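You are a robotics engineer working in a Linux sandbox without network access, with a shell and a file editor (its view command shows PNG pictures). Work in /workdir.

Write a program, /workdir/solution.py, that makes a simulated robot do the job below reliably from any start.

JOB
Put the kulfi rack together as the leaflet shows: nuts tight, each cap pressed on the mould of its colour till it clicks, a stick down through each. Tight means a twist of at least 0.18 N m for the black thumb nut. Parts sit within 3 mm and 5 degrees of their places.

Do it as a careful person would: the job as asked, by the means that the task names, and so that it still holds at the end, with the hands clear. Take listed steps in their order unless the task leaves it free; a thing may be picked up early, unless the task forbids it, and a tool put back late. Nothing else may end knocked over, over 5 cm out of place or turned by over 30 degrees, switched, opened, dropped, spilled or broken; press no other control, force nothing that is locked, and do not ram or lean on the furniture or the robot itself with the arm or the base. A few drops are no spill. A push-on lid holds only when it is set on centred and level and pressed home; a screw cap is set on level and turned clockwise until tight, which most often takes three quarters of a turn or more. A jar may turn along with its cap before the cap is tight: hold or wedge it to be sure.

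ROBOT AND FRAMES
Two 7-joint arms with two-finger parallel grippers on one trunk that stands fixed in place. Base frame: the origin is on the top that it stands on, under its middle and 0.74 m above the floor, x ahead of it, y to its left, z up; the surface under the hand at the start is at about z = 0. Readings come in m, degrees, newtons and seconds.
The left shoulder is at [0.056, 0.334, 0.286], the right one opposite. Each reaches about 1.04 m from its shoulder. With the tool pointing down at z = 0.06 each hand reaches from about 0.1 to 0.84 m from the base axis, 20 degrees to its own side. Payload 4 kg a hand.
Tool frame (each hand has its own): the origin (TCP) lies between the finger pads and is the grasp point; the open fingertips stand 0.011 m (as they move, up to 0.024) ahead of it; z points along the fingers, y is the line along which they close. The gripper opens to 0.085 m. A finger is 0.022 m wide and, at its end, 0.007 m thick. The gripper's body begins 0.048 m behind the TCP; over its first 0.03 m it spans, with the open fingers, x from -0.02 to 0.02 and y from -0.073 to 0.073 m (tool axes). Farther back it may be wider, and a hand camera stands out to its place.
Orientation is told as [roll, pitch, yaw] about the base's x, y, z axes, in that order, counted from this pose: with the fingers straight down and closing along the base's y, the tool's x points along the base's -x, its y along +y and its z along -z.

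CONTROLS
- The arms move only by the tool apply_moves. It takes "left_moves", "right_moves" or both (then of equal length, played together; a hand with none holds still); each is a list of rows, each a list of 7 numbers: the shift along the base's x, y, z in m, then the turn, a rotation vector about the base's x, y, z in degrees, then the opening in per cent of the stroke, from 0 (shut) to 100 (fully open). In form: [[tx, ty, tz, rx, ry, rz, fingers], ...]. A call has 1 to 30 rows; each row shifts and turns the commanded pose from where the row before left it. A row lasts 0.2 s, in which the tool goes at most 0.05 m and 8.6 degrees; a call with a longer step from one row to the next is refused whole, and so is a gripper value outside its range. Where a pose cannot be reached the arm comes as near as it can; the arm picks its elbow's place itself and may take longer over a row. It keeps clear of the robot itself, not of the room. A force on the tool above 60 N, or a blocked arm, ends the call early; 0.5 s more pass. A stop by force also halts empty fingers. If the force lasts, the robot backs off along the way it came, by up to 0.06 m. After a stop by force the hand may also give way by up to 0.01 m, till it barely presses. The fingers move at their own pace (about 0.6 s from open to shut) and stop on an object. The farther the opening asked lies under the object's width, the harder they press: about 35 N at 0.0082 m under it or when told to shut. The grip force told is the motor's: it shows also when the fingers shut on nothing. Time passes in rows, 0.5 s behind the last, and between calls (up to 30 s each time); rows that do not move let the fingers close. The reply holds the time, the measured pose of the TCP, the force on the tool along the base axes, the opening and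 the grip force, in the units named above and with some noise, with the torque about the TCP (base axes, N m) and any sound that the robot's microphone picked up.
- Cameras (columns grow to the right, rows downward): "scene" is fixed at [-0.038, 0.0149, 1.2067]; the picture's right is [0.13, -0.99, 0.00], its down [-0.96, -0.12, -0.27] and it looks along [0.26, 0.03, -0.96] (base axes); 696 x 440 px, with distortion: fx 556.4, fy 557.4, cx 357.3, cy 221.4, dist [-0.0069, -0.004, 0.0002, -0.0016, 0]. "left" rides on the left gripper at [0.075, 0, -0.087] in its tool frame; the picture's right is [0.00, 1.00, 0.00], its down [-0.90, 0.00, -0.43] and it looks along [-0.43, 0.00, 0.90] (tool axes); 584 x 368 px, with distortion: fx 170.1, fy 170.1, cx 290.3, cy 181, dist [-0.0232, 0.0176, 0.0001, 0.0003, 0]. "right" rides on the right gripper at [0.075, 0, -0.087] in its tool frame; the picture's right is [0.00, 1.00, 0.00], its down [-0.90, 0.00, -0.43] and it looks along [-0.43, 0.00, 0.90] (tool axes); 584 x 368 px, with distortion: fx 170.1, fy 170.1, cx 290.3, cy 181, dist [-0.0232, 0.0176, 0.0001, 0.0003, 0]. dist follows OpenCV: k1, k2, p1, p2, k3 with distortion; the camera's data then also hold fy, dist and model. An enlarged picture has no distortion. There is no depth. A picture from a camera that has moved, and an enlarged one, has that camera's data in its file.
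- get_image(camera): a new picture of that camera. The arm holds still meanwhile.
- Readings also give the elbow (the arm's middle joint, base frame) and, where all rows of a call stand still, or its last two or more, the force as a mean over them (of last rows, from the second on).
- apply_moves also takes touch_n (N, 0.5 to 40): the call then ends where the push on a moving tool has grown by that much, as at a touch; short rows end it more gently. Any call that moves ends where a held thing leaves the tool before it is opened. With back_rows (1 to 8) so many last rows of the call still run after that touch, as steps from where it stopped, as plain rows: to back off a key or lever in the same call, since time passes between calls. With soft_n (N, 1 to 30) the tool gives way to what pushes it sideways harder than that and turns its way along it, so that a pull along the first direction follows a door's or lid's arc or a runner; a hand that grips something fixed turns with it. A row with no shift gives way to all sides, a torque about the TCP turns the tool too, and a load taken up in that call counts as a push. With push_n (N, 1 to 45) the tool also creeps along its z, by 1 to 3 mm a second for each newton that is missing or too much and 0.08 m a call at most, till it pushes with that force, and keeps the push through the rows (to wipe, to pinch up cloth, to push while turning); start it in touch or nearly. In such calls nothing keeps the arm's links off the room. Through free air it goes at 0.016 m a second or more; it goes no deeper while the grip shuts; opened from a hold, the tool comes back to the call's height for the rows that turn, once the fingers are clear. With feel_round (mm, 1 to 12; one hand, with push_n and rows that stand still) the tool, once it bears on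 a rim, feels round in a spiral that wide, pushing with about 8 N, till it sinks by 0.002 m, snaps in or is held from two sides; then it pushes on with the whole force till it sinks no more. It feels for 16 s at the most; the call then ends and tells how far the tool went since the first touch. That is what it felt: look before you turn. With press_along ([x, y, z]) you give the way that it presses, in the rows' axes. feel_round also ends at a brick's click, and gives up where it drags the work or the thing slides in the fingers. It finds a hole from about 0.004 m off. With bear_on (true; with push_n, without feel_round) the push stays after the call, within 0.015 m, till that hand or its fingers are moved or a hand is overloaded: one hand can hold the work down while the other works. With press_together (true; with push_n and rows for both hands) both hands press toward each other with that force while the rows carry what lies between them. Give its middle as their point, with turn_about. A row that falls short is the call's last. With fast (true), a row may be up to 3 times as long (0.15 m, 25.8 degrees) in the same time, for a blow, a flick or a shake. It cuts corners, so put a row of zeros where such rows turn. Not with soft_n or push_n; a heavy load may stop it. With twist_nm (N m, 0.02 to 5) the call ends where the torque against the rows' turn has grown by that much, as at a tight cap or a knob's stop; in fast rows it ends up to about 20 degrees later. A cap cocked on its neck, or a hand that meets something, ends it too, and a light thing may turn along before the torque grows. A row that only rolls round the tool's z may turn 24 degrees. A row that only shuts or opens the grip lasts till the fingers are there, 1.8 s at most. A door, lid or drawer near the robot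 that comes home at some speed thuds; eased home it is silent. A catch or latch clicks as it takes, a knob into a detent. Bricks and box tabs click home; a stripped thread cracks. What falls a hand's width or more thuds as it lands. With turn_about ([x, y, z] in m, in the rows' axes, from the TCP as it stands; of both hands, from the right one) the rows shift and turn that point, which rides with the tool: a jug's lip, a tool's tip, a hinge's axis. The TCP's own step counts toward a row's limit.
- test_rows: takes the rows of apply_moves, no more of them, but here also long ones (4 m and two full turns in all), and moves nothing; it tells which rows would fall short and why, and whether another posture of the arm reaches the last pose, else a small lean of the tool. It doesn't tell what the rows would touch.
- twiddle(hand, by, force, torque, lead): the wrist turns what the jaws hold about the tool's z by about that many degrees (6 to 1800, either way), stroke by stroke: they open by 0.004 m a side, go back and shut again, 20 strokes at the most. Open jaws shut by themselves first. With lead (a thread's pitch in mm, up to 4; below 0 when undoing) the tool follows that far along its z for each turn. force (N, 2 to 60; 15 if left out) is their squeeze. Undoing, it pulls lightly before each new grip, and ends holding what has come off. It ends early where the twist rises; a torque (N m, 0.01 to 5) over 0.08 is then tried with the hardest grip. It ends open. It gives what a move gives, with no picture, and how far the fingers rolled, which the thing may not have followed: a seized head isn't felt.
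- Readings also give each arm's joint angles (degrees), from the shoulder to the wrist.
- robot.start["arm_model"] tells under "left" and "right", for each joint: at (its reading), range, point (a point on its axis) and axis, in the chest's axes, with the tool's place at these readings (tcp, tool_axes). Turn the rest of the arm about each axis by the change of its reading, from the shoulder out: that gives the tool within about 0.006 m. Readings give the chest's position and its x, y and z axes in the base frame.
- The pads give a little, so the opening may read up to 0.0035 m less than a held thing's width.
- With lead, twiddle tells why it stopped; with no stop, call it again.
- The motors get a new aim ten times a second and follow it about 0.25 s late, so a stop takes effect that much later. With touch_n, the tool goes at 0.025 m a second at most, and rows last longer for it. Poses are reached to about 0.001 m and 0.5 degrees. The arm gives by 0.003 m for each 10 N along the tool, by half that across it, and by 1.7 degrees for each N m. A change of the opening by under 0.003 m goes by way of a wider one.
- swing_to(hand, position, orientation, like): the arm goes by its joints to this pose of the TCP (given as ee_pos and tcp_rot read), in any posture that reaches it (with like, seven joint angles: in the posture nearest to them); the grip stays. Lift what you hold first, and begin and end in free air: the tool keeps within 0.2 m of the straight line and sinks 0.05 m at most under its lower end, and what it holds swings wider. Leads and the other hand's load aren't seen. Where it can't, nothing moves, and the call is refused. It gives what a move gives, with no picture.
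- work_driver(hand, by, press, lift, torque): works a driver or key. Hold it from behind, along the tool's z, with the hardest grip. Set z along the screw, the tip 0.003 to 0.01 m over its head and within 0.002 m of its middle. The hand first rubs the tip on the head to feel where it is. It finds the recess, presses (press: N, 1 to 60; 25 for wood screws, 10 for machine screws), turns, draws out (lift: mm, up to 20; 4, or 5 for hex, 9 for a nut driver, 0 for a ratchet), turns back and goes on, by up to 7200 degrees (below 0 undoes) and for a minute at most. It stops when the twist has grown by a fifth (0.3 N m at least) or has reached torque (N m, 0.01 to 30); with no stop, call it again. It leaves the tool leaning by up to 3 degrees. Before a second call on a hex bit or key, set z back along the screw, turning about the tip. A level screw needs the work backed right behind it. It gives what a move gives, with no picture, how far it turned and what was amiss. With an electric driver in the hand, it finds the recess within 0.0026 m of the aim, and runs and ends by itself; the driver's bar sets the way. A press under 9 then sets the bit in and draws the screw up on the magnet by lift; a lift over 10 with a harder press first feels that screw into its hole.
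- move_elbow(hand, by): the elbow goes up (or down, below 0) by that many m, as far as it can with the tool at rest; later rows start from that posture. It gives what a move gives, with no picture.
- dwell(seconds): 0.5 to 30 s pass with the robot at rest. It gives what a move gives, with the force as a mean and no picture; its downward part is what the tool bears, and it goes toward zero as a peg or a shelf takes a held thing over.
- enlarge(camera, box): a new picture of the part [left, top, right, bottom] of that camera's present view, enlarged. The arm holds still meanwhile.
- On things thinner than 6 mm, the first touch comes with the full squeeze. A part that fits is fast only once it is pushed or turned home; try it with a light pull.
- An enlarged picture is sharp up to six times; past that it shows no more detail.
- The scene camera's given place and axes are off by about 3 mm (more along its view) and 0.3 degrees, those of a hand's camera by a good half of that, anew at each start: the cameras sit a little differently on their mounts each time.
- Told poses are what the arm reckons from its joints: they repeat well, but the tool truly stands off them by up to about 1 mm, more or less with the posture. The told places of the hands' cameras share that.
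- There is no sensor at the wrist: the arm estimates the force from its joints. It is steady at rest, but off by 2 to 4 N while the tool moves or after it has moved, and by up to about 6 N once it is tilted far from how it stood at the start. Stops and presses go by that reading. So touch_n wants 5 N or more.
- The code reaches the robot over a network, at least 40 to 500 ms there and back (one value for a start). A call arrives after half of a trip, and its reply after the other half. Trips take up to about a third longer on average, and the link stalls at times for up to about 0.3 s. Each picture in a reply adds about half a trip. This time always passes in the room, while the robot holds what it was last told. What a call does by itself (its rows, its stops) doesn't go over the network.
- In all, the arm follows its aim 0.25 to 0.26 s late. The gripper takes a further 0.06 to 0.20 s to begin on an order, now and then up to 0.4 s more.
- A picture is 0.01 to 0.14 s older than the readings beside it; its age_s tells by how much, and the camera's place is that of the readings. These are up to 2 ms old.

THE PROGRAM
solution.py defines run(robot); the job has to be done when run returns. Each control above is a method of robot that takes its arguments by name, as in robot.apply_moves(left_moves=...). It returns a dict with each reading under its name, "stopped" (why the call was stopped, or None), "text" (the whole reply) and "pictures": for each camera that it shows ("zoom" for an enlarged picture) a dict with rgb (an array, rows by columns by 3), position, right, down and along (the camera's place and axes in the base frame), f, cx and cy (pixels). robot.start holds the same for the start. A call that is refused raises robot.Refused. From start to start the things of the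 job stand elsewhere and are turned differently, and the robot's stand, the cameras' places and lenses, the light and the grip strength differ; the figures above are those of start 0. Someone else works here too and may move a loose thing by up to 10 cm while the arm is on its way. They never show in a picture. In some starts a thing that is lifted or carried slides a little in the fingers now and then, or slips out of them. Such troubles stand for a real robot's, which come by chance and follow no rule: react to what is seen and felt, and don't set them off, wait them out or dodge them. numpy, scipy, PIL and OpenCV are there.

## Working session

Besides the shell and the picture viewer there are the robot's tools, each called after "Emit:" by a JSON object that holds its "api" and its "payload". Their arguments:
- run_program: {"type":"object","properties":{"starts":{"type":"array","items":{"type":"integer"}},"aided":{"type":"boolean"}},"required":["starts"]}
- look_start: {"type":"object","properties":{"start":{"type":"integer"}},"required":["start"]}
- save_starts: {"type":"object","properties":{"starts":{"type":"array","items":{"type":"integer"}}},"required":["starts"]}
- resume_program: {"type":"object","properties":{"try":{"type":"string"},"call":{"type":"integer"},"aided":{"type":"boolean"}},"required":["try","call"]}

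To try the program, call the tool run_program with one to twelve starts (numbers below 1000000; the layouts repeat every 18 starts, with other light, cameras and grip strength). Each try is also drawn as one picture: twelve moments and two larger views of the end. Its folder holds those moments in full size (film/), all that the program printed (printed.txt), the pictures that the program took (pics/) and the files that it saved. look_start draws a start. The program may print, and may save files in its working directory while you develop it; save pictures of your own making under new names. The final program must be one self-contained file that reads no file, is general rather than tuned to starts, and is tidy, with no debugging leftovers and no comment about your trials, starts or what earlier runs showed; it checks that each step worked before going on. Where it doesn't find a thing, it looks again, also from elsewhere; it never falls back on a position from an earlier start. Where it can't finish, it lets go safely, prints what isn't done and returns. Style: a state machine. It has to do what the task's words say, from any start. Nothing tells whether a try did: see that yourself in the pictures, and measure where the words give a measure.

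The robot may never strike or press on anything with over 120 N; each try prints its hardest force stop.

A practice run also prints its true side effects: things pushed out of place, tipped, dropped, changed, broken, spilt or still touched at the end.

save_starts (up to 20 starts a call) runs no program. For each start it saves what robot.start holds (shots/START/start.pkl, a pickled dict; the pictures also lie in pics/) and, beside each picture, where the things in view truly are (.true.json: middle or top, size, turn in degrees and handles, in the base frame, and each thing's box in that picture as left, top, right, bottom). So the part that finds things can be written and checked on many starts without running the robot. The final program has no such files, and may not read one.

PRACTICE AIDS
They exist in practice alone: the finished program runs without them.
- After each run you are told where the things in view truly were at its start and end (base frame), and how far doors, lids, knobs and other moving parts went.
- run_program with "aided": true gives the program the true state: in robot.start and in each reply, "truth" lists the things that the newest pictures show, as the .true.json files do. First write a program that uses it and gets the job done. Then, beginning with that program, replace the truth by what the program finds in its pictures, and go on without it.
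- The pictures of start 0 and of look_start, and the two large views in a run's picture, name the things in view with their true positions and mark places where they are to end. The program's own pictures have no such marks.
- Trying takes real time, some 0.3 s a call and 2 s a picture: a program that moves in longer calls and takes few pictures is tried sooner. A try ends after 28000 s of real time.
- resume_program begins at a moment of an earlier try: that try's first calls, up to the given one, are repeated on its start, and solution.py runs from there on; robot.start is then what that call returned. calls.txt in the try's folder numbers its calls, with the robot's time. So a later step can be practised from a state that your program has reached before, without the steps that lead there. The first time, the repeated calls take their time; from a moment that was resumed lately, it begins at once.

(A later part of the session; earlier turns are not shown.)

```bash
cd /workdir && cat src/30_vision.py
```

```text
# ---------------------------------------------------------------------------------------------- vision

# Each look's hue in degrees, its tolerance, and the range of saturation over which it sets in.
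HUES = {"pink": (-8, 30, 0.15, 0.4), "orange": (65, 24, 0.35, 0.7), "green": (160, 38, 0.2, 0.42),
        "blue": (232, 30, 0.3, 0.6), "bamboo": (78, 22, 0.1, 0.3)}
AREA = np.array([[-0.08, -0.88], [0.76, 0.88]])
PAD_DEPTH = 0.115  # how far the finger pads, on which a hand's camera is trued, are ahead of it


def level(value, knee):
    """Rises from 0 toward 1 and is half way at the knee."""
    value = np.maximum(value, 0)
    return value / (value + knee)


class View:
    """An undistorted picture with its camera's pose."""

    def __init__(self, picture, side, correction):
        self.side = side
        self.rgb = np.float32(picture["rgb"]) / 255
        self.logs = np.log(cv2.GaussianBlur(self.rgb, (0, 0), 0.7) + 0.04)
        axes = Rotation.from_matrix(np.transpose([picture[k] for k in ("right", "down", "along")])).as_matrix()
        self.camera = correction @ Pose(picture["position"], axes)
        self.f, self.centre = picture["f"], np.array([picture["cx"], picture["cy"]])
        self.clear = np.pad(np.ones_like(self.rgb[3:-3, 3:-3, 0]), 3)
        self.cache = {}

    def without(self, solids):
        """The same view, less what these clouds of points cover."""
        view = copy(self)
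        view.clear = self.clear.copy()
        for points in solids:
            points = points[self.depth(points) > 0.02]
            if len(points):
                cv2.fillConvexPoly(view.clear, cv2.convexHull(np.int32(self.project(points).round())), 0)
        return view

    def depth(self, points):
        return (points - self.camera.p) @ self.camera.axis

    def project(self, points):
        local = self.camera.local(points)
        return local[..., :2] / np.maximum(local[..., 2:], MM) * self.f + self.centre

    @staticmethod
    def read(image, pixels):
        return cv2.remap(image, np.float32(pixels).clip(-9, 9999), None, cv2.INTER_LINEAR)

    def shows(self, points):
        return (self.read(self.clear, self.project(points)[None])[0] > 0.9) & (self.depth(points) > 0.02)

    def likeness(self, look):
        """A picture that is high where a thing of that look shows, by about 1 over its surroundings."""
        if look not in self.cache:
            r, g, b = cv2.split(self.logs)
            if look in HUES:
                hue, tolerance, dull, strong = HUES[look]
                saturation, angle = cv2.cartToPolar((r - g) * 0.707, (r + g - 2 * b) * 0.408, angleInDegrees=True)
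                self.cache[look] = (np.clip((saturation - dull) / (strong - dull), 0, 1)
                                    * np.clip(2 - 2 * np.abs(wrap(angle - hue)) / tolerance, 0, 1)
                                    * (0.4 + np.exp(cv2.max(cv2.max(r, g), b))))
            else:
                self.cache[look] = {"bright": g, "dark": -g, "black": 2 * np.clip(b - r, -0.3, 0.15) - g}[look]
        return self.cache[look]

    def slopes(self, look, blur):
        """The gradients, across and down, of the three colours and the likeness."""
        key = look, max(0, round(np.log2(blur / 0.8)))
        if key not in self.cache:
            sigma = 0.8 * 2 ** key[1]
            smooth = cv2.GaussianBlur(np.dstack([self.rgb, self.likeness(look)]), (0, 0), sigma)
            self.cache[key] = [cv2.Sobel(smooth, -1, *order, ksize=1, scale=1.5 * sigma) for order in ((1, 0), (0, 1))]
        return self.cache[key]

    def edge_at(self, look, blur, pixels, outward):
        """Across each row's outward direction: the contrast, how clean an edge it is, and how the likeness drops."""
        across, down = (self.read(image, pixels) for image in self.slopes(look, blur))
        nx, ny = np.float32(outward.T)[:, :, None, None]
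        normal, along = across * nx + down * ny, across * ny - down * nx
        contrast = norm(normal[..., :3])
        return contrast, level(contrast - 1.5 * norm(along[..., :3]), 0.02), level(-normal[..., 3], 0.05)


def ray_hits(faces, eye, points, beyond):
    """Which of the rays from the eye to the points, drawn out to `beyond` times their length, pass through a solid."""
    slope = (points - eye) @ faces[:, :3].T + 1e-12
    crossing = -(faces[:, :3] @ eye + faces[:, 3] + 0.2 * MM) / slope
    return np.where(slope < 0, crossing, 0).max(axis=1) < np.where(slope > 0, crossing, beyond).min(axis=1)


def marks_from(eye, shape):
    """The dashes of a shape's lines that show from a point of its frame; the look lies to the left of each."""
    hidden = [ray_hits(faces, eye, shape.marks.mean(axis=1), 1) for faces in shape.faces]
    return shape.marks[~np.any(hidden, axis=0)]


def silhouette_from(eye, shape):
    """The dashes along a round shape's silhouette; flat shapes go by their lines alone."""
    found = [np.zeros((0, 2, 3))]
    sight = Pose(eye, turn_onto(Z, shape.middle - eye))
    for k, solid in enumerate([] if shape.period else map(np.vstack, shape.solids)):
        local = sight.local(solid)
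        rim = cv2.convexHull(np.float32(local[:, :2] / local[:, 2:]), clockwise=True, returnPoints=False)
        pieces = dashes(solid[rim.ravel()], shape.grain / 2)
        for faces in shape.faces[:k] + shape.faces[k + 1:]:
            pieces = pieces[~ray_hits(faces, eye, pieces.mean(axis=1), 2)]
        found.append(pieces)
    return np.vstack(found)


def visible_edges(thing, pose, views, others):
    """For each view that shows some: the points on the thing's edges, and their outward directions in the picture."""
    for view in views:
        eye = pose.local(view.camera.p)
        pieces = pose(np.vstack([marks_from(eye, thing.shape), silhouette_from(eye, thing.shape)]))
        pieces = pieces[view.shows(pieces.mean(axis=1))] if len(pieces) else pieces
        sight = unit(pose(thing.shape.middle) - view.camera.p)
        for other in others:
            if norm(np.cross(other.middle - view.camera.p, sight)) < other.shape.radius + thing.shape.radius:
                for faces in other.shape.faces:
                    local = other.pose.local(pieces.mean(axis=1))
                    pieces = pieces[~ray_hits(faces, other.pose.local(view.camera.p), local, 1)]
        if len(pieces) >= 10:
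            along = unit(np.diff(view.project(pieces), axis=1)[:, 0])
            yield view, pieces.mean(axis=1), along[:, ::-1] * (-1, 1)


def pixel_rates(view, points, frame):
    """How the points' pixels move with a shift (per metre) or a turn (per degree) on the frame's axes."""
    motions = list(frame.R.T) + [np.radians(np.cross(axis, points - frame.p)) for axis in frame.R.T]
    return np.stack([view.project(points + 1e-5 * m) - view.project(points) for m in motions], axis=-1) * 1e5


@dataclass
class Match:
    pose: Pose
    support: float = 0.0  # from 0 to 1: how well the pictures bear out the edges that should show
    shown: int = 0        # how many points on its edges should show


def fit(thing, start, views, shift, swing, others=(), frame=None):
    """Lays a thing's edges on those in the pictures; it may shift (mm) and swing (degrees) so far on the frame's axes."""
    frame = frame or Pose(start(thing.shape.middle))
    slack = np.r_[np.multiply(shift, MM), swing] + 1e-6

    def moved(by):
        return frame @ Pose(by[:3], turn(by[3:6])) @ frame.inverse @ start

    sweep = slack * np.repeat([1, np.radians(thing.shape.radius) / 2], 3)
    step = 0.7 * MM
    while np.prod(2 * np.round(sweep / step) + 1) > 1500:
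        step *= 1.15
    counts = np.round(sweep / step).astype(int)
    trials = np.array(list(product(*(range(-n, n + 1) for n in counts)))) / np.maximum(counts, 1)
    scores = np.zeros(len(trials))
    for view, points, outward in visible_edges(thing, start, views, others):
        points, outward = (values[::1 + len(values) // 80] for values in (points, outward))
        pixels = view.project(points)[:, None] + (pixel_rates(view, points, frame) @ (trials * slack).T).swapaxes(1, 2)
        scale = view.f / view.depth(points).mean()
        _, clean, drop = view.edge_at(thing.look, 0.4 * step * scale, pixels, outward)
        scores += (clean * (0.3 + 0.7 * drop)).sum(axis=0)

    # Each hand's camera may also be turned a little on its mount: two more unknowns for each.
    change = np.r_[slack * trials[np.argmax(scores * (1 - 0.03 * norm(trials) ** 2))], np.zeros(4)]
    firmness = np.diag(9 / np.r_[slack, np.full(4, 0.8)] ** 2)
    for tolerance in np.geomspace(max(step, 1.5 * MM), 0.3 * MM, 4):
        peaks = [edge_peaks(thing.look, tolerance, frame, change, *seen)
                 for seen in visible_edges(thing, moved(change), views, others)]
        if not peaks:
            return Match(start)
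        rates, offsets, strengths = map(np.concatenate, zip(*peaks))
        rows = np.arange(len(rates))
        for _ in range(8):
            pull = strengths * np.exp(-0.5 * (offsets - (rates @ change)[:, None]) ** 2)
            best = pull.argmax(axis=1)
            weighted = rates.T * pull[rows, best] * 40 / len(rows)
            change = np.linalg.solve(weighted @ rates + firmness, weighted @ offsets[rows, best])
    return Match(moved(change), pull[rows, best].sum() / (len(rows) + 10), len(rows))


def edge_peaks(look, tolerance, frame, change, view, points, outward):
    """The edges beside each point: how the point moves across them, their offsets (in tolerances) and strengths."""
    depth = view.depth(points)
    width = max(1.0, tolerance * view.f / depth.mean())
    swivel = outward * (np.radians(view.f) * (1 - PAD_DEPTH / depth))[:, None]
    rates = np.hstack([np.einsum("ni,nik->nk", outward, pixel_rates(view, points, frame))]
                      + [swivel * (side == view.side) for side in SIDES]) / width
    offsets = np.linspace(-3, 3, 19) + (rates[:, 6:] @ change[6:])[:, None]
    pixels = view.project(points)[:, None] + outward[:, None] * offsets[..., None] * width
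    contrast, clean, drop = view.edge_at(look, width / 3, pixels, outward)
    drop = cv2.dilate(drop, np.ones((1, 1 + 2 * int(1 + 5 / width)), np.uint8))  # colour is less sharp than brightness
    before, here, after = contrast[:, :-2], contrast[:, 1:-1], contrast[:, 2:]
    crest = (here > before) & (here >= after)
    between = crest * (after - before) / np.maximum(4 * here - 2 * before - 2 * after, 1e-9) / 3
    return (rates, offsets[:, 1:-1] + between + (rates[:, :6] @ change[:6])[:, None],
            (clean * (0.3 + 0.7 * drop))[:, 1:-1] * crest)


def swung_stick(view, pose, pivot, slide):
    """A held stick's pose, swung about the pivot's y until its tip is where its two edges end in the picture.

    To one camera, sliding looks like swinging: a stick that seems too long by no more than `slide` is left as it is.
    """
    angles = np.arange(-16, 16.1, 0.25)
    poses = [pivot @ Pose(R=turn(Y * angle)) @ pivot.inverse @ pose for angle in angles]
    tips, flanks = np.array([pose.p for pose in poses]), []
    for side in (pivot.R @ Y, pivot.R @ -Y):
        pixels = view.project(tips[:, None] + np.linspace(1.9 * MM, 3.3 * MM, 6)[:, None] * side)
        _, clean, drop = view.edge_at("bamboo", 1, pixels, unit(pixels[:, -1] - pixels[:, 0]))
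        flanks.append((clean * (0.3 + 0.7 * drop)).max(axis=1))
    band = (np.minimum(np.sqrt(flanks[0] * flanks[1]), 0.3) - 0.13) * view.shows(tips)
    *lengths, shortest, longest = norm(view.project(np.vstack([tips, pose.p, pose(-Z * slide)])) - view.project(pivot.p))
    outward = np.argsort(lengths)
    end = outward[np.cumsum(band[outward]).argmax()]
    swung = 2.5 < abs(angles[end]) < 16 and not shortest < lengths[end] < longest
    return poses[end] if swung and view.shows(tips)[end - 1:end + 2].all() else pose


def plan_view(views, look, z, cell):
    """The views' likeness, laid together on a level plane; its rows run along x and its columns along y."""
    xs, ys = (np.arange(low, high, cell, dtype=np.float32) for low, high in AREA.T)
    total = np.zeros((len(xs), len(ys), 2), np.float32)
    for view in views:
        lens = np.array([[view.f, 0, view.centre[0]], [0, view.f, view.centre[1]], [0, 0, 1]])
        plane = np.c_[Y * cell, X * cell, np.r_[AREA[0], z] - view.camera.p]
        layers = cv2.GaussianBlur(np.dstack([view.likeness(look) * view.clear, view.clear]), (0, 0),
                                  0.4 * cell * view.f / view.camera.p[2])
        laid = cv2.warpPerspective(layers, lens @ view.camera.R.T @ plane, (len(ys), len(xs)),
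                                   flags=cv2.INTER_LINEAR | cv2.WARP_INVERSE_MAP)
        dx, dy, dz = (np.float32(a - b) for a, b in zip((xs[:, None], ys, z), view.camera.p))
        ahead = dx * view.camera.axis[0] + dy * view.camera.axis[1] + dz * view.camera.axis[2] > 0
        total += laid * (ahead / (dx ** 2 + dy ** 2 + dz ** 2))[..., None]
    return np.where(total[..., 1] > 0.1, total[..., 0] / np.maximum(total[..., 1], 0.1), np.nan)


def search(thing, tilt, floor, views, others, count):
    """The likeliest poses, at most `count`, of a thing that rests at this tilt anywhere on the table."""
    shape, cell = thing.shape, thing.shape.grain
    rest = shape.resting(0, 0, floor, 0, tilt)
    pieces = rest((marks_from if shape.period else silhouette_from)(rest.local(Z * 5), shape))
    pieces = pieces[np.linspace(0, len(pieces) - 1, 48 if shape.period else 24).astype(int)]
    points, outward = pieces.mean(axis=1), unit(np.cross(pieces[:, 1] - pieces[:, 0], Z))
    heights = np.round(points[:, 2] / (2 * cell)) * 2 * cell
    margin = int(shape.radius / cell) + 3
    covers = [other.pose(np.vstack([dashes(loop, 4 * MM)[:, 0] for loop in solid]))
              for other in others for solid in other.shape.solids if other.pose(solid[-1])[:, 2].max() > floor + 0.01]
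    views = [view.without(covers) for view in views]
    maps = {z: np.pad(plan_view(views, thing.look, z, cell), margin, constant_values=np.nan) for z in set(heights)}

    def shifted(z, offset):
        i, j = np.round(offset[:2] / cell).astype(int)
        return maps[z][margin + i:i - margin, margin + j:j - margin]

    span = 360 if 0 < tilt < 180 else shape.period
    best = best_yaw = np.zeros_like(shifted(heights[0], np.zeros(2)))
    for yaw in np.linspace(0, span, 1 + int(np.radians(span) * shape.radius / (2 * cell)), endpoint=False):
        R, score = turn(Z * yaw), np.zeros_like(best)
        for z, point, out in zip(heights, points @ R.T, outward @ R.T * 1.3 * cell):
            drop = np.clip(shifted(z, point - out) - shifted(z, point + out), -0.4, 0.4)
            score += cv2.patchNaNs(drop, 0)
        best_yaw, best = np.where(score > best, yaw, best_yaw), np.maximum(score, best)
    poses = []
    while len(poses) < count and best.max() > 0.05 * len(points):
        i, j = np.unravel_index(best.argmax(), best.shape)
        poses.append(shape.resting(*(AREA[0] + (i * cell, j * cell)), floor, best_yaw[i, j], tilt))
        cv2.circle(best, (int(j), int(i)), 9, 0, -1)
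    return poses


def attitudes(shape):
    """Evenly spread ways in which a part may have come to lie."""
    step = min(25, np.degrees(6 * MM / shape.radius))
    if shape.period:
        return [turn(Z * yaw) @ turn(Y * tilt) for yaw, tilt in product(np.arange(0, 180, step), range(-20, 21, 10))]
    return [turn(Z * yaw) @ turn(Y * tilt) for tilt in np.arange(0, 91 if shape is STICK else 181, 15)
            for yaw in np.linspace(0, 360, 1 + int(360 * np.sin(np.radians(tilt)) / step), endpoint=False)]


def hunt(thing, near, views, others):
    """The best match of a part that lies anyhow near a point, from views that were taken some way apart."""
    shape, across = thing.shape, np.arange(-0.07, 0.07, 2.5 * MM)
    grid = np.stack(np.meshgrid(near[0] + across, near[1] + across, np.arange(3, 150, 6) * MM), axis=-1)
    grid, salience = grid.reshape(len(across), -1, 3), 0
    for view in views:
        size = 0.3 * np.ptp(shape.corners[:, 1]) * view.f / view.depth(near)
        fine, coarse = (cv2.GaussianBlur(view.likeness(thing.look), (0, 0), sigma) for sigma in (size, 3 * size))
        salience += view.read((fine - coarse).clip(0, 0.3) * view.clear, view.project(grid))
    places = grid.reshape(-1, 3)[np.argsort(-salience.ravel())[:1200]]
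    centre, trials = places.mean(axis=0), []
    for R in attitudes(shape):
        pose, scores = Pose(centre - R @ shape.middle, R), np.zeros(len(places))
        for view, points, outward in visible_edges(thing, pose, views, ()):
            points, outward = (values[::1 + len(values) // 30] for values in (points, outward))
            pixels = view.project(points[:, None] + (places - centre))
            _, clean, drop = view.edge_at(thing.look, MM * view.f / view.depth(centre), pixels, outward)
            scores += (clean * (0.3 + 0.7 * drop)).mean(axis=0)
        trials.append(Match(pose.shifted(places[scores.argmax()] - centre), scores.max()))
    for count, shift, swing in ((10, 4, 10), (3, 2, 5)):
        starts = [trial.pose for trial in sorted(trials, key=lambda trial: -trial.support)[:count]]
        trials = [fit(thing, start, views, (shift, shift, 2 * shift), (swing,) * 3, others) for start in starts]
    return max(trials, key=lambda trial: trial.support)
```

```bash
cd /workdir && cat src/40_table.py src/50_space.py src/55_plan.py
```

```text
# ------------------------------------------------------------------------------------ what stands where

FAINT, SEEN, FOUND = 0.21, 0.3, 0.38  # the support that a thing needs to be believed, to be measured, and to be found
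NEAREST_WALL = 0.65


def merit(match):
    """A match's support, less a little where it has the thing fallen over."""
    return match.support - 0.08 * (match.pose.tilt > 20)


def follow_up(thing, start, views, others=(), reach=8):
    """Fits a resting thing near a pose, keeping its height and tilt nearly as they are."""
    if thing.shape is STICK:
        swing = (5, 5, 5)
    elif thing.shape.period and not thing.shape.holds:
        swing = (0.2, 0.2, 3)
    else:
        upright = abs(wrap(start.tilt, 180)) < 1
        swing = (0.3, 0.3, 3 * bool(thing.shape.period)) if upright else (6, 6, 10)
    return fit(thing, start, views, (reach, reach, 3 if thing.shape.period else 1), swing, others)


def likelier(expected, free):
    """The match that keeps to what was expected, unless the freer one is clearly better."""
    return free if free.support > expected.support + 0.1 else expected


def sits(part, goal):
    """Whether a part is in its place, all along its length; a stick has play in its cap."""
    ends = np.array([X * x * MM for x in POSTS]) if part.shape is GUIDE else part.shape.middle[None]
    misses = norm(part.pose(ends)[:, None] - goal(ends)).min(axis=1)
    play = 2 if part.shape is STICK else 1
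    return misses.max() < 3 * MM * play and angle_between(part.pose.axis, goal.axis) < 5 * play


class Table:
    """The things on the table, as far as the cameras have shown them."""

    def __init__(self):
        self.rack = Thing(BASE, "bright")
        self.trays = [Thing(BLACK_TRAY, "dark"), Thing(BROWN_TRAY, "dark")]
        # The things of one group can be taken for each other, so they are searched for together.
        self.groups = [[Thing(LEAFLET, "bright")], [self.rack, Thing(GUIDE, "bright")], self.trays]
        self.groups += [[Thing(CAP, colour), Thing(MOULD, colour)] for colour in COLOURS]
        self.groups += [[Thing(STICK, "bamboo") for _ in SOCKETS], [Thing(NUT, "black") for _ in POSTS]]
        self.seats = leaflet_seats()

    @property
    def things(self):
        return [thing for group in self.groups for thing in group]

    def others(self, *left_out):
        return [thing for thing in self.things if thing.found and thing not in left_out]

    def fitted(self):
        return [seat.part for seat in self.seats if seat.part]

    def loose_for(self, seat):
        return [thing for thing in self.others(*self.fitted()) if (thing.shape, thing.look) == (seat.shape, seat.look)]

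    def floor(self, point):
        """The height of the table, tray or base plate under a point."""
        for thing, height in [(tray, TRAY_FLOOR) for tray in self.trays] + [(self.rack, 8 * MM)]:
            if thing.spans(point):
                return height
        return 0.0

    def wall(self):
        """How far ahead the wall is at least: it stands behind the leaflet."""
        leaflet = self.groups[0][0]
        return max(NEAREST_WALL, leaflet.pose(LEAFLET.corners)[:, 0].max() + 0.02 if leaflet.pose else 0)

    def covered(self, point):
        return any(thing.spans(point) for thing in self.things)

    def goal(self, seat):
        """Where the seat's part belongs now."""
        return (seat.on.part if seat.on else self.rack).pose @ seat.place

    def holes(self):
        """The holes in which the sticks stand ready."""
        return [self.trays[1].pose @ hole for hole in STICK_HOLES if self.trays[1].found]

    def hole_at(self, pose):
        return next((hole for hole in self.holes() if norm(hole.p - pose.p) < 12 * MM and pose.tilt < 10), None)

    def note(self, thing, pose):
        if thing is self.rack:
            # The base looks the same from both ends: its first socket is taken to be the one on the robot's left.
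            if abs(wrap(pose.yaw - (thing.pose.yaw if thing.pose else -100))) > 90:
                pose = pose @ flat(0, 0, yaw=180)
            for part in self.fitted():
                part.pose = pose @ thing.pose.inverse @ part.pose
        thing.pose, thing.found = pose, True

    def fill(self, seat, part):
        seat.part, part.pose, part.found = part, self.goal(seat), True
        if seat.shape is GUIDE:
            # From here on, base and guide are one thing to the cameras.
            self.rack.shape = RACK
            self.groups = [[thing for thing in group if thing is not part] for group in self.groups]

    def track(self, thing, views, start):
        """Measures a thing that should be near a pose, and tells whether it is."""
        others = self.others(thing)
        match = follow_up(thing, start, views, others)
        if thing.shape.holds and (thing.shape is not STICK or match.support <= SEEN):
            swing = (1, 4, 4) if thing.shape.period else (12, 12, 12)
            match = likelier(match, fit(thing, start, views, (10, 10, 10), swing, others))
        if match.support > SEEN:
            self.note(thing, match.pose)
        elif match.shown:
            thing.found = False
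        return match.support > SEEN

    def review(self, views, near=None, held=None):
        """Checks that the loose things are where they were, searches for the missing, and tells if any had gone."""
        gone = False
        for thing in self.others(held, *self.fitted()):
            if near is None or norm((thing.middle - near)[:2]) < 0.15 + thing.shape.radius:
                match = follow_up(thing, thing.pose, views, self.others(thing), reach=6)
                if match.shown * thing.shape.grain > 5 * thing.shape.radius and match.support < FAINT:
                    thing.found, gone = False, True
        for group in self.groups:
            self.locate([thing for thing in group if not thing.found and (thing.pose or near is None)], views)
        return gone

    def guesses(self, thing, views):
        """Rough poses at which a thing may be; one that was seen before and is lost may also have fallen over."""
        shape = thing.shape
        if shape is STICK:
            yield from self.holes()
        floors = [0.02 if shape is GUIDE else 0.0]
        if thing.pose and shape.holds:
            floors.append(0.053)
        for tilt, floor in product(shape.tilts if thing.pose else (0,), floors):
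            for pose in search(thing, tilt, floor, views, self.others(), 8 if shape is NUT else 3):
                if shape.holds and not floor:
                    pose = pose.shifted(Z * self.floor(pose(shape.middle)))
                yield pose
                if shape.period == 360:
                    yield pose @ flat(0, 0, yaw=180)

    def locate(self, missing, views):
        """Searches the views for these things; the best match is taken first."""
        if missing and missing[0].shape is STICK:
            # A standing stick looks like one that lies farther off, so the known ones are left out with a margin.
            known = [thing.pose(STICK.corners * (3, 3, 1)) for thing in self.others() if thing.shape is STICK]
            views = [view.without(known) for view in views]
        offers = [(thing.shape, follow_up(thing, pose, views, self.others()))
                  for thing in {thing.shape: thing for thing in missing}.values()
                  for pose in self.guesses(thing, views)]
        for shape, match in sorted(offers, key=lambda offer: -merit(offer[1])):
            takers = [thing for thing in missing if thing.shape is shape and not thing.found]
            if takers and self.vacant(takers[0], match.pose):
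                expected = shape is STICK and not takers[0].pose and self.hole_at(match.pose)
                if merit(match) > (FAINT if expected else FOUND):
                    self.note(takers[0], match.pose)

    def vacant(self, thing, pose):
        """Whether no other thing of that look is known to be at this place."""
        room = 0.012 if thing.shape is STICK else thing.shape.radius * (0.5 if thing.shape.period else 1.2)
        return all(norm(other.middle - pose(thing.shape.middle)) > room
                   for other in self.others(thing) if other.look == thing.look)


# ------------------------------------------------------------------------------------ ways for the arms

WIDEST_ROLL = 146    # either way from 180, at which the camera faces away from the shoulder
SHORTEST_ARC, LONGEST_ARC = 60, 210  # of one stroke on a nut
TRAVEL_HEIGHT = 0.1  # over every loose part but the sticks
CLEAR_HEIGHT = 0.18  # over the sticks too
LIFT = 0.06
SHELF_DEPTH, SHELF_HEIGHT, SHELF_END_HEIGHT = 0.32, 0.672, 0.64  # its end panel, on the left, hangs lower
OPEN_BY = 16 * MM    # how much wider than a part the fingers are as they come and go


def box_corners(low, high):
    return np.where(np.array(list(product((0, 1), repeat=3)))[:, None], high, low)


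def sweep(side, start, end):
    """Tool poses, half a row apart, from one stance to another."""
    rough = [pose_of(side, stance) for stance in np.linspace(start, end, 5)]
    count = int(4 * max(rows_needed(a, b) for a, b in zip(rough, rough[1:])) + 0.99)
    return [pose_of(side, stance) for stance in np.linspace(start, end, 2 * count + 1)[1:]]


def screwed(tool, angle):
    """The tool pose after it has turned a nut clockwise by an angle."""
    pivot = tool(Z * (fingertip(NUT.holds[0].width) - PAD_MIDDLE))
    return Pose(pivot, turn(-Z * angle)) @ tool.shifted(-pivot)


def offset(a, b):
    """The shift and the turn from one pose to another."""
    return np.r_[b.p - a.p, turn_vector(b.R @ a.R.T)]


def rows_needed(a, b, step=0.045):
    return max(norm(offset(a, b).reshape(2, 3)) / (step, 8.2))


class Space:
    """The room that an arm has, with its fingers at an opening and maybe a part in them.

    Plans keep a little spare from the arm's limits, so that they still hold once things are measured closely.
    """

    def __init__(self, table, side, opening, left_out=(), load=None, spare=0.0):
        things = table.others(*left_out)
        self.side, self.spare = side, spare
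        self.points = np.vstack([MOUNTS.skin] + [thing.pose(thing.shape.skin) for thing in things])
        self.tall = self.points[(self.points[:, 2] > 0.1) & (norm((self.points - shoulder(side))[:, :2]) > 0.07)][::4]
        self.wall = table.wall() - spare
        self.bodies = [(Pose(), *hand_boxes(opening))]
        if load:
            shape, grip = load
            self.bodies.append((grip, shape.corners.min(axis=0)[None], shape.corners.max(axis=0)[None], np.zeros(1)))

    def extent(self, tool, direction):
        """How far the hand and its load reach in a direction."""
        return max(((tool @ frame)(box_corners(low, high)) @ direction + padding).max()
                   for frame, low, high, padding in self.bodies)

    def above(self, tool, entry=0.0):
        """The pose over this one at which ways begin and end."""
        lowest = -self.extent(tool, -Z)
        height = np.clip(lowest + max(LIFT, entry + 0.025), TRAVEL_HEIGHT, CLEAR_HEIGHT)
        return tool.shifted(Z * max(0, height - lowest))

    def gap(self, tool):
        """How near the hand and its load come to anything but the table; gaps over 0.03 m count as that."""
        near = self.points[self.points[:, 2] > -self.extent(tool, -Z) - 0.03]
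        gap = min(0.03, self.wall - 0.01 - self.extent(tool, X))
        for frame, lows, highs, paddings in self.bodies:
            local = (tool @ frame).local(near)
            local = local[np.all((local > lows.min(axis=0) - 0.075) & (local < highs.max(axis=0) + 0.03), axis=1)]
            outside = np.maximum(lows[:, None] - local, local - highs[:, None]).clip(0)
            gap = (norm(outside) - paddings[:, None]).min(initial=gap)
        return gap

    def reaches(self, tool):
        """Whether the arm can hold this pose with its links clear of the shelf, the wall and all else."""
        joints = arm_links(self.side, tool)
        span, bend = joints[2] - joints[0], angle_between(joints[2] - joints[1], tool.axis)
        if not (0.258 + self.spare < norm(span) < 0.72 - self.spare and norm(span[:2]) > 0.15 and bend < 112):
            return False
        links = np.linspace(joints[:-1], joints[1:], 10).reshape(-1, 3)
        x, y, z = links.T
        ceiling = np.where(y > 0.33, SHELF_END_HEIGHT, SHELF_HEIGHT)
        to_shelf = norm(np.c_[self.wall - SHELF_DEPTH - x, ceiling - z].clip(0)).min()
        return to_shelf > 0.06 and min(self.wall - x.max(), norm(self.tall[:, None] - links).min()) > 0.056

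    def admits(self, tool, gap):
        """Whether the arm can work at this pose, with such a gap round the hand."""
        rolls = stance_of(self.side, tool)[ROLL] - 180, joint_angles(self.side, tool)[6]
        return np.abs(rolls).max() < WIDEST_ROLL - self.spare / MM and self.reaches(tool) and self.gap(tool) > gap

    def cost(self, tool, screwing=False):
        """How awkward it is to come straight down to this pose, and maybe turn there; infinite where it can't be done."""
        if not (self.extent(tool, -Z) < 0 and self.admits(tool, self.spare / 8) and self.reaches(tool.shifted(Z * LIFT))):
            return np.inf
        room = min(self.gap(tool.shifted(Z * rise)) for rise in np.linspace(10 * MM, LIFT, 3))
        arc = self.free_arc(tool) if screwing else LONGEST_ARC
        if room <= self.spare / 2 or arc < SHORTEST_ARC + self.spare / MM:
            return np.inf
        roll, lean = stance_of(self.side, tool)[ROLL], 180 - tool.tilt
        strain = np.interp(norm(tool(-Z * HAND_LENGTH) - shoulder(self.side)), (0.26, 0.29, 0.5, 0.72), (1.5, 0, 0, 2))
        turning = (LONGEST_ARC - arc) / 30 + 3 * (screwing and lean > 2)
        return lean / 10 + (lean / 50) ** 2 + abs(roll - 180) / 150 + max(0, 5 - room / (2 * MM)) + strain + turning

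    def free_arc(self, tool):
        """How far the hand can turn a nut clockwise from this pose."""
        arc = 0
        while arc < LONGEST_ARC and self.admits(screwed(tool, arc + 15), 6 * MM):
            arc += 15
        return arc

    def route(self, start, goal):
        """A clear way that goes up, across and down, as legs of tool poses; None if there is none."""
        ends = np.array([stance_of(self.side, tool) for tool in (start, goal)])
        lowest = TRAVEL_HEIGHT + max(tool.p[2] + self.extent(tool, -Z) for tool in (start, goal))

        def passable(tool):
            away = min(norm((tool.p - end.p)[:2]) + MM * norm(offset(tool, end)[3:]) for end in (start, goal))
            return self.reaches(tool) and self.gap(tool) > min(0.02, 0.25 * away)

        @lru_cache
        def leg(a, b):
            tools = sweep(self.side, a, b)
            return tools[1::2] if all(map(passable, tools[2::5] + tools)) else None

        lanes, rises = (None, 0.3, 0.25, 0.36, 0.44), (0, 0.025, 0.055, 0.09, 0.13, 0.19)
        for lane, rise, level_way in product(lanes, rises, (False, True)):
            tops = ends.copy()
            tops[:, HEIGHT] = lowest + rise if level_way else np.maximum(ends[:, HEIGHT], lowest + rise)
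            in_lane = tops.copy()
            if lane:
                # A wrist that is behind the shoulder gives it a wide berth.
                x, y = (tops[:, :2] - shoulder(self.side)[:2]).T
                in_lane[:, WRIST_X] = lane
                in_lane[:, WRIST_Y] += np.sign(y) * (0.04 - x).clip(0)
            stances = [tuple(stance) for stance in (ends[0], tops[0], *in_lane, tops[1], ends[1])]
            if all(leg(*stances[k:k + 2]) is not None for k in (0, 4, 1, 3, 2)):
                return [leg(a, b) for a, b in zip(stances, stances[1:]) if leg(a, b)]
        return None


# ---------------------------------------------------------------------------------------- grasp planning

LEANS = sorted(range(-175, 181, 5), key=abs)
SPARE = 4 * MM


def grip_on(hold, lean):
    """A part's pose in the tool frame, for a hand that leans so far from the part's axis."""
    R = hand_axes(0, lean)
    pad_corner = (5 + 6 * abs(R[0, 2]) + 4 * abs(R[2, 2])) * MM
    height = hold.high - hold.bite + pad_corner if abs(lean) <= 60 else (hold.low + hold.high) / 2
    return Pose(X * hold.aside + Z * height - R[:, 2] * (fingertip(hold.width) - PAD_MIDDLE), R).inverse


def hand_poses(shape, pose, grip):
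    """The tool poses that hold a part at a pose with the fingers closing level."""
    if not shape.period:
        pose = Pose(pose.p, turn(Z * heading(pose.axis)) @ turn(Y * pose.tilt))
    spins = (0, 180) if shape.period or abs(wrap(pose.tilt, 180)) > 15 else range(0, 360, 15)
    tools = [pose @ flat(0, 0, yaw=spin) @ grip.inverse for spin in spins]
    return [tool for tool in tools if tool.tilt > 88]


def hand_pose(shape, pose, grip, like):
    """The tool pose that holds a part at a pose and is turned least from another."""
    if shape.period:
        return min(hand_poses(shape, pose, grip), key=lambda tool: norm(offset(like, tool)[3:]), default=like)
    R = turn_onto(like.R @ grip.axis, pose.axis) @ like.R
    return Pose(pose.p - R @ grip.p, R)


def off_the_floor(tool, width, floor):
    """The tool pose, raised where the fingertips would touch the floor."""
    return tool.shifted(Z * max(0, floor + MM - tool(pads(width).corners)[:, 2].min()))


def turning_cost(a, b):
    return norm(offset(a, b)[3:]) / 200


@dataclass
class Move:
    """A part's way to its seat or, where it has to be taken anew first, to a free spot on the table."""
    cost: float
    side: str
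    part: Thing
    hold: Hold
    lean: float
    grip: Pose
    source: Pose
    pick: Pose
    place: Pose
    spot: Pose = None


class Planner:
    """Chooses the arm and the grasp for one part."""

    def __init__(self, table, part, shunned):
        self.table, self.part, self.shape, self.shunned = table, part, part.shape, shunned
        self.spaces = {(side, hold): Space(table, side, hold.width + OPEN_BY, [part], spare=SPARE)
                       for side in SIDES for hold in part.shape.holds}
        self.grasps = lru_cache(None)(self.grasps)

    def move_to(self, goal):
        """The move to the goal, else to a spot from where there is one, else to one where the part is more upright."""
        now = self.part.pose
        best = self.best_move(now, goal, seating=True)
        # A nut is worth taking anew where that makes it much easier to turn.
        limit = np.inf if not best else best.cost - 2 if self.shape is NUT else 0
        for spot in self.free_spots() if limit > 2 else ():
            move = self.best_move(now, spot, seating=False)
            onward = move and self.best_move(spot, goal, seating=True)
            if onward and onward.cost < limit:
                return move
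            if spot.tilt < now.tilt - 30:
                best = best or move
        return best

    def redirect(self, move, goal):
        """The move of a part that is held already: to the goal if there is one and it can be, else to a free spot."""
        space = self.spaces[move.side, move.hold]
        for end in [goal] * bool(goal and not move.spot) + self.free_spots():
            places = self.ranked(space, hand_poses(self.shape, end, move.grip), end is goal and self.shape is NUT)
            for _, place in sorted(places, key=lambda place: place[0] + turning_cost(move.place, place[1]))[:3]:
                option = replace(move, place=place, spot=None if end is goal else end)
                if self.can_carry(option, self.part.pose @ move.grip.inverse):
                    return option
        return None

    def free_spots(self):
        """Poses in which the part can stand, or else lie, between the arms and far from everything."""
        shape = self.shape
        grid = np.array(list(product(np.arange(0.14, 0.5, 0.02), np.arange(-0.5, 0.5, 0.02))))
        spans = np.array([norm(grid - shoulder(side)[:2]) for side in SIDES])
        things = KDTree(next(iter(self.spaces.values())).points[:, :2])
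        room = things.query(grid)[0]
        free = (room > 0.04) & (spans.min(axis=0) > 0.28) & [not self.table.covered(np.r_[spot, 0]) for spot in grid]
        merits = free * (1 + room.clip(0, 0.06 + shape.radius) - 0.2 * spans.max(axis=0).clip(0.5))
        spots = []
        while len(spots) < 6 and merits.max() > 0:
            spots.append(grid[merits.argmax()])
            merits[norm(grid - spots[-1]) < 0.1] = 0
        poses = [shape.resting(x, y, 0, yaw, tilt) for tilt, (x, y) in product(shape.tilts[shape is STICK:2], spots)
                 for yaw in range(0, 360 if tilt else shape.period or 1, 45)]
        return [pose for pose in poses if things.query(pose(shape.skin)[:, :2])[0].min() > 0.015]

    def best_move(self, source, goal, seating):
        screwing = seating and self.shape is NUT
        sources = [source]
        if self.shape is STICK and source.tilt > 30:
            sources.append(source @ Pose(2 * STICK.middle, turn(Y * 180)))  # its ends are alike
        best = None
        for lean, (side, hold), source in product(LEANS[:11] if screwing else LEANS, self.spaces, sources):
            # A hand that leans with its camera on top sees little of a large part, and soon nothing of the seat.
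            extra = 1.5 * self.shape.holds.index(hold) + max(0, lean) * self.shape.radius
            least = extra + (abs(abs(lean) - source.tilt) + abs(abs(lean) - goal.tilt)) / 10
            if abs(lean) > hold.lean or seating and lean > 20 or best and least > best.cost:
                continue
            space, picks = self.spaces[side, hold], self.grasps(side, hold, lean, source, False)
            moves = [Move(extra + a + b + turning_cost(pick, place), side, self.part, hold, lean, grip_on(hold, lean),
                          source, pick, place, None if seating else goal)
                     for a, pick in picks for b, place in self.grasps(side, hold, lean, goal, screwing)]
            for move in sorted(moves, key=lambda move: move.cost)[:2 if best else 4]:
                if ((not best or move.cost < best.cost) and self.can_carry(move, move.pick)
                        and space.route(rest_pose(side), space.above(move.pick)) is not None):
                    best = move
        return best

    def grasps(self, side, hold, lean, pose, screwing):
        tools = hand_poses(self.shape, pose, grip_on(hold, lean))
        return self.ranked(self.spaces[side, hold],
                           [off_the_floor(tool, hold.width, self.table.floor(tool.p)) for tool in tools], screwing)

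    def ranked(self, space, tools, screwing):
        """The tool poses that the arm can take, each with its cost."""
        costs = []
        for tool in tools:
            cost = space.cost(tool, screwing)
            if cost < np.inf:
                cost += sum(0.4 + 2 * (rows_needed(tool, bad) < 3) for side, bad in self.shunned if side == space.side)
                costs.append((cost, tool))
        return costs

    def can_carry(self, move, start):
        laden = Space(self.table, move.side, move.hold.width, [self.part], (self.shape, move.grip), SPARE)
        return laden.route(laden.above(start), laden.above(move.place)) is not None
```

```bash
cd /workdir && cat src/60_arm.py
```

```text
# ---------------------------------------------------------------------------------------------- the arms

class Setback(Exception):
    """A step has not worked out; the job goes on from a safe state."""


class Link:
    """Calls the robot, and keeps its newest readings and what it has heard."""

    def __init__(self, robot):
        self.robot = robot
        self.readings = dict(robot.start)
        self.heard = ""

    def call(self, name, **arguments):
        try:
            reply = getattr(self.robot, name)(**arguments)
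        except self.robot.Refused as refusal:
            raise Setback(f"{name} was refused: {refusal}") from refusal
        self.readings.update(reply)
        self.heard += str(reply.get("heard") or "")
        return reply


class Arm:
    def __init__(self, link, side):
        self.link, self.side = link, side
        self.lens = link.robot.start["pictures"][side]
        self.eye_offset = np.zeros(3)  # where the camera truly is, from its told place, on the tool's axes
        self.eye_support = 0
        self.opening = STROKE

    def reading(self, name):
        return np.array(self.link.readings[f"{self.side}_{name}"])

    @property
    def pose(self):
        return tool_pose(self.link.readings, self.side)

    @property
    def elbow_offset(self):
        """How far the elbow is from its highest place, which the ways are planned for."""
        return norm(self.reading("elbow") - arm_links(self.side, self.pose)[1])

    @property
    def tangled(self):
        return self.elbow_offset > 0.2 or abs(self.reading("joint angles")[2]) > 100

    @property
    def holding(self):
        return self.reading("gripper_force") > 4 and self.reading("width") > self.opening + 1.5 * MM

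    # Rows go from the measured pose, so what the arm falls short of its aim is made up for in the next move.

    def row(self, step=(0,) * 6):
        return [*map(float, step), float(100 * self.opening / STROKE)]

    def rows_along(self, legs, step=0.046):
        """Rows through each leg's poses, with a rest between legs so that no corner is cut."""
        rows, at = [], self.pose
        for leg in legs:
            for pose in leg:
                count = int(0.97 * rows_needed(at, pose, step)) + 1
                rows += [self.row(offset(at, pose) / count)] * count
                at = pose
            rows.append(self.row())
        return rows[:-1]

    def rows_screwing(self, angle, step=23.5):
        """Rows that turn the hand clockwise round a nut: an upright hand only rolls, a leaning one swings."""
        tool = self.pose
        if tool.tilt < 177.5:
            angles = np.linspace(0, angle, int(abs(angle) / min(step, 8)) + 2)
            return self.rows_along([[screwed(tool, part) for part in angles[1:]]])
        count = int(abs(angle) / step) + 1
        return [self.row(np.r_[0, 0, 0, tool.axis * angle / count])] * count

    def rows_opening(self, opening):
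        self.opening = np.clip(opening, 0, STROKE)
        return [self.row()]

    def play(self, rows, **guards):
        """Plays the rows and tells whether one of the guards ended them."""
        for first in range(0, len(rows), 30):
            stopped = self.link.call("apply_moves", **{f"{self.side}_moves": rows[first:first + 30]}, **guards)["stopped"]
            if stopped and not (guards and "asked" in stopped or "feel_round" in guards):
                raise Setback(f"the {self.side} arm was stopped: {stopped}")
            if stopped:
                return True
        return False

    def set_fingers(self, opening):
        self.play(self.rows_opening(opening))

    def follow(self, legs):
        """Goes along a way, raising the elbow whenever the turns have swung it aside, and checks that it arrives."""
        rows = self.rows_along(legs)
        for first in range(0, len(rows), 16):
            self.play(rows[first:first + 16])
            if self.elbow_offset > 0.14 and self.pose.p[2] > TRAVEL_HEIGHT:
                self.link.call("move_elbow", hand=self.side, by=0.3)
        if legs and rows_needed(self.pose, legs[-1][-1]) > 0.4:
            raise Setback(f"the {self.side} arm fell short")

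    def go(self, pose):
        self.follow([[pose]])

    def settle(self, pose, tolerance):
        """Goes to a pose and corrects until it is there, sideways, within the tolerance."""
        self.go(pose)
        for _ in range(6):
            error = offset(self.pose, pose)
            if norm(error[:2]) < tolerance and abs(error[2]) < 2 * tolerance and norm(error[3:]) < 0.7 * tolerance / MM:
                return
            self.play([self.row(0.6 * error)])
        if norm(self.pose.p - pose.p) > 2.5 * MM:
            raise Setback(f"the {self.side} arm did not settle")

    def lower(self, height, step):
        """Goes straight down to a height or until it touches; tells how far above that height it ends."""
        self.play(self.rows_along([[self.pose.at_height(height)]], step), touch_n=7)
        return self.pose.p[2] - height

    def withdraw(self):
        """Draws back from under the shelf, then goes to its resting place by the joints, ending with the elbow up."""
        start, rest = self.pose, rest_pose(self.side)
        self.play(self.rows_along([[start.at_height(max(start.p[2], 0.2))], [tucked_pose(self.side, start)]]))
        angles = Rotation.from_matrix(rest.R @ hand_axes(0).T).as_euler("xyz", degrees=True)
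        self.link.call("swing_to", hand=self.side, position=rest.p.tolist(), orientation=angles.tolist(),
                       like=joint_angles(self.side, rest).tolist())

    def picture_of(self, points):
        """An enlarged picture that takes in these points, given in the tool frame, as far as the camera can."""
        local = EYE.local(points)
        pixels = local[:, :2] / np.maximum(local[:, 2:], 0.02) * self.lens["f"] + (self.lens["cx"], self.lens["cy"])
        pixels = pixels.clip((70, 0), np.subtract(self.lens["rgb"].shape[1::-1], (70, 30)))
        middle, half = (pixels.max(axis=0) + pixels.min(axis=0)) / 2, np.maximum(np.ptp(pixels, axis=0) / 2, 31)
        box = np.r_[middle - half, middle + half].clip(0, self.lens["rgb"].shape[1::-1] * 2)
        return self.link.call("enlarge", camera=self.side, box=box.tolist())["pictures"]["zoom"]

    def view(self, points=None):
        """A view of these points and a little round them, or of all that lies under the hand."""
        tool = self.pose
        if points is None:
            points = tool([(0.22, -0.29, 0.27), (-0.24, 0.29, 0.27), (0.22, 0.29, 0.27)])
        points = tool.local(points)
        picture = self.picture_of(np.vstack([points + (8 * MM, 8 * MM, 0), points - (8 * MM, 8 * MM, 0)]))
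        view = View(picture, self.side, Pose(tool.R @ self.eye_offset))
        return view.without(robot_solids(self.link.readings, self.side))

    def true_camera(self):
        """Finds where the camera sits from the look of the open finger pads, unless they have shown well before."""
        if self.eye_support < FOUND:
            shape = pads(float(self.reading("width")))
            views = [View(self.picture_of(np.vstack(pad)), self.side, self.pose.inverse) for pad in shape.solids]
            match = fit(Thing(shape, "dark"), Pose(), views, (6, 6, 6), (0, 0, 0))
            if match.support > max(self.eye_support, FAINT):
                self.eye_offset, self.eye_support = -match.pose.p, match.support
```

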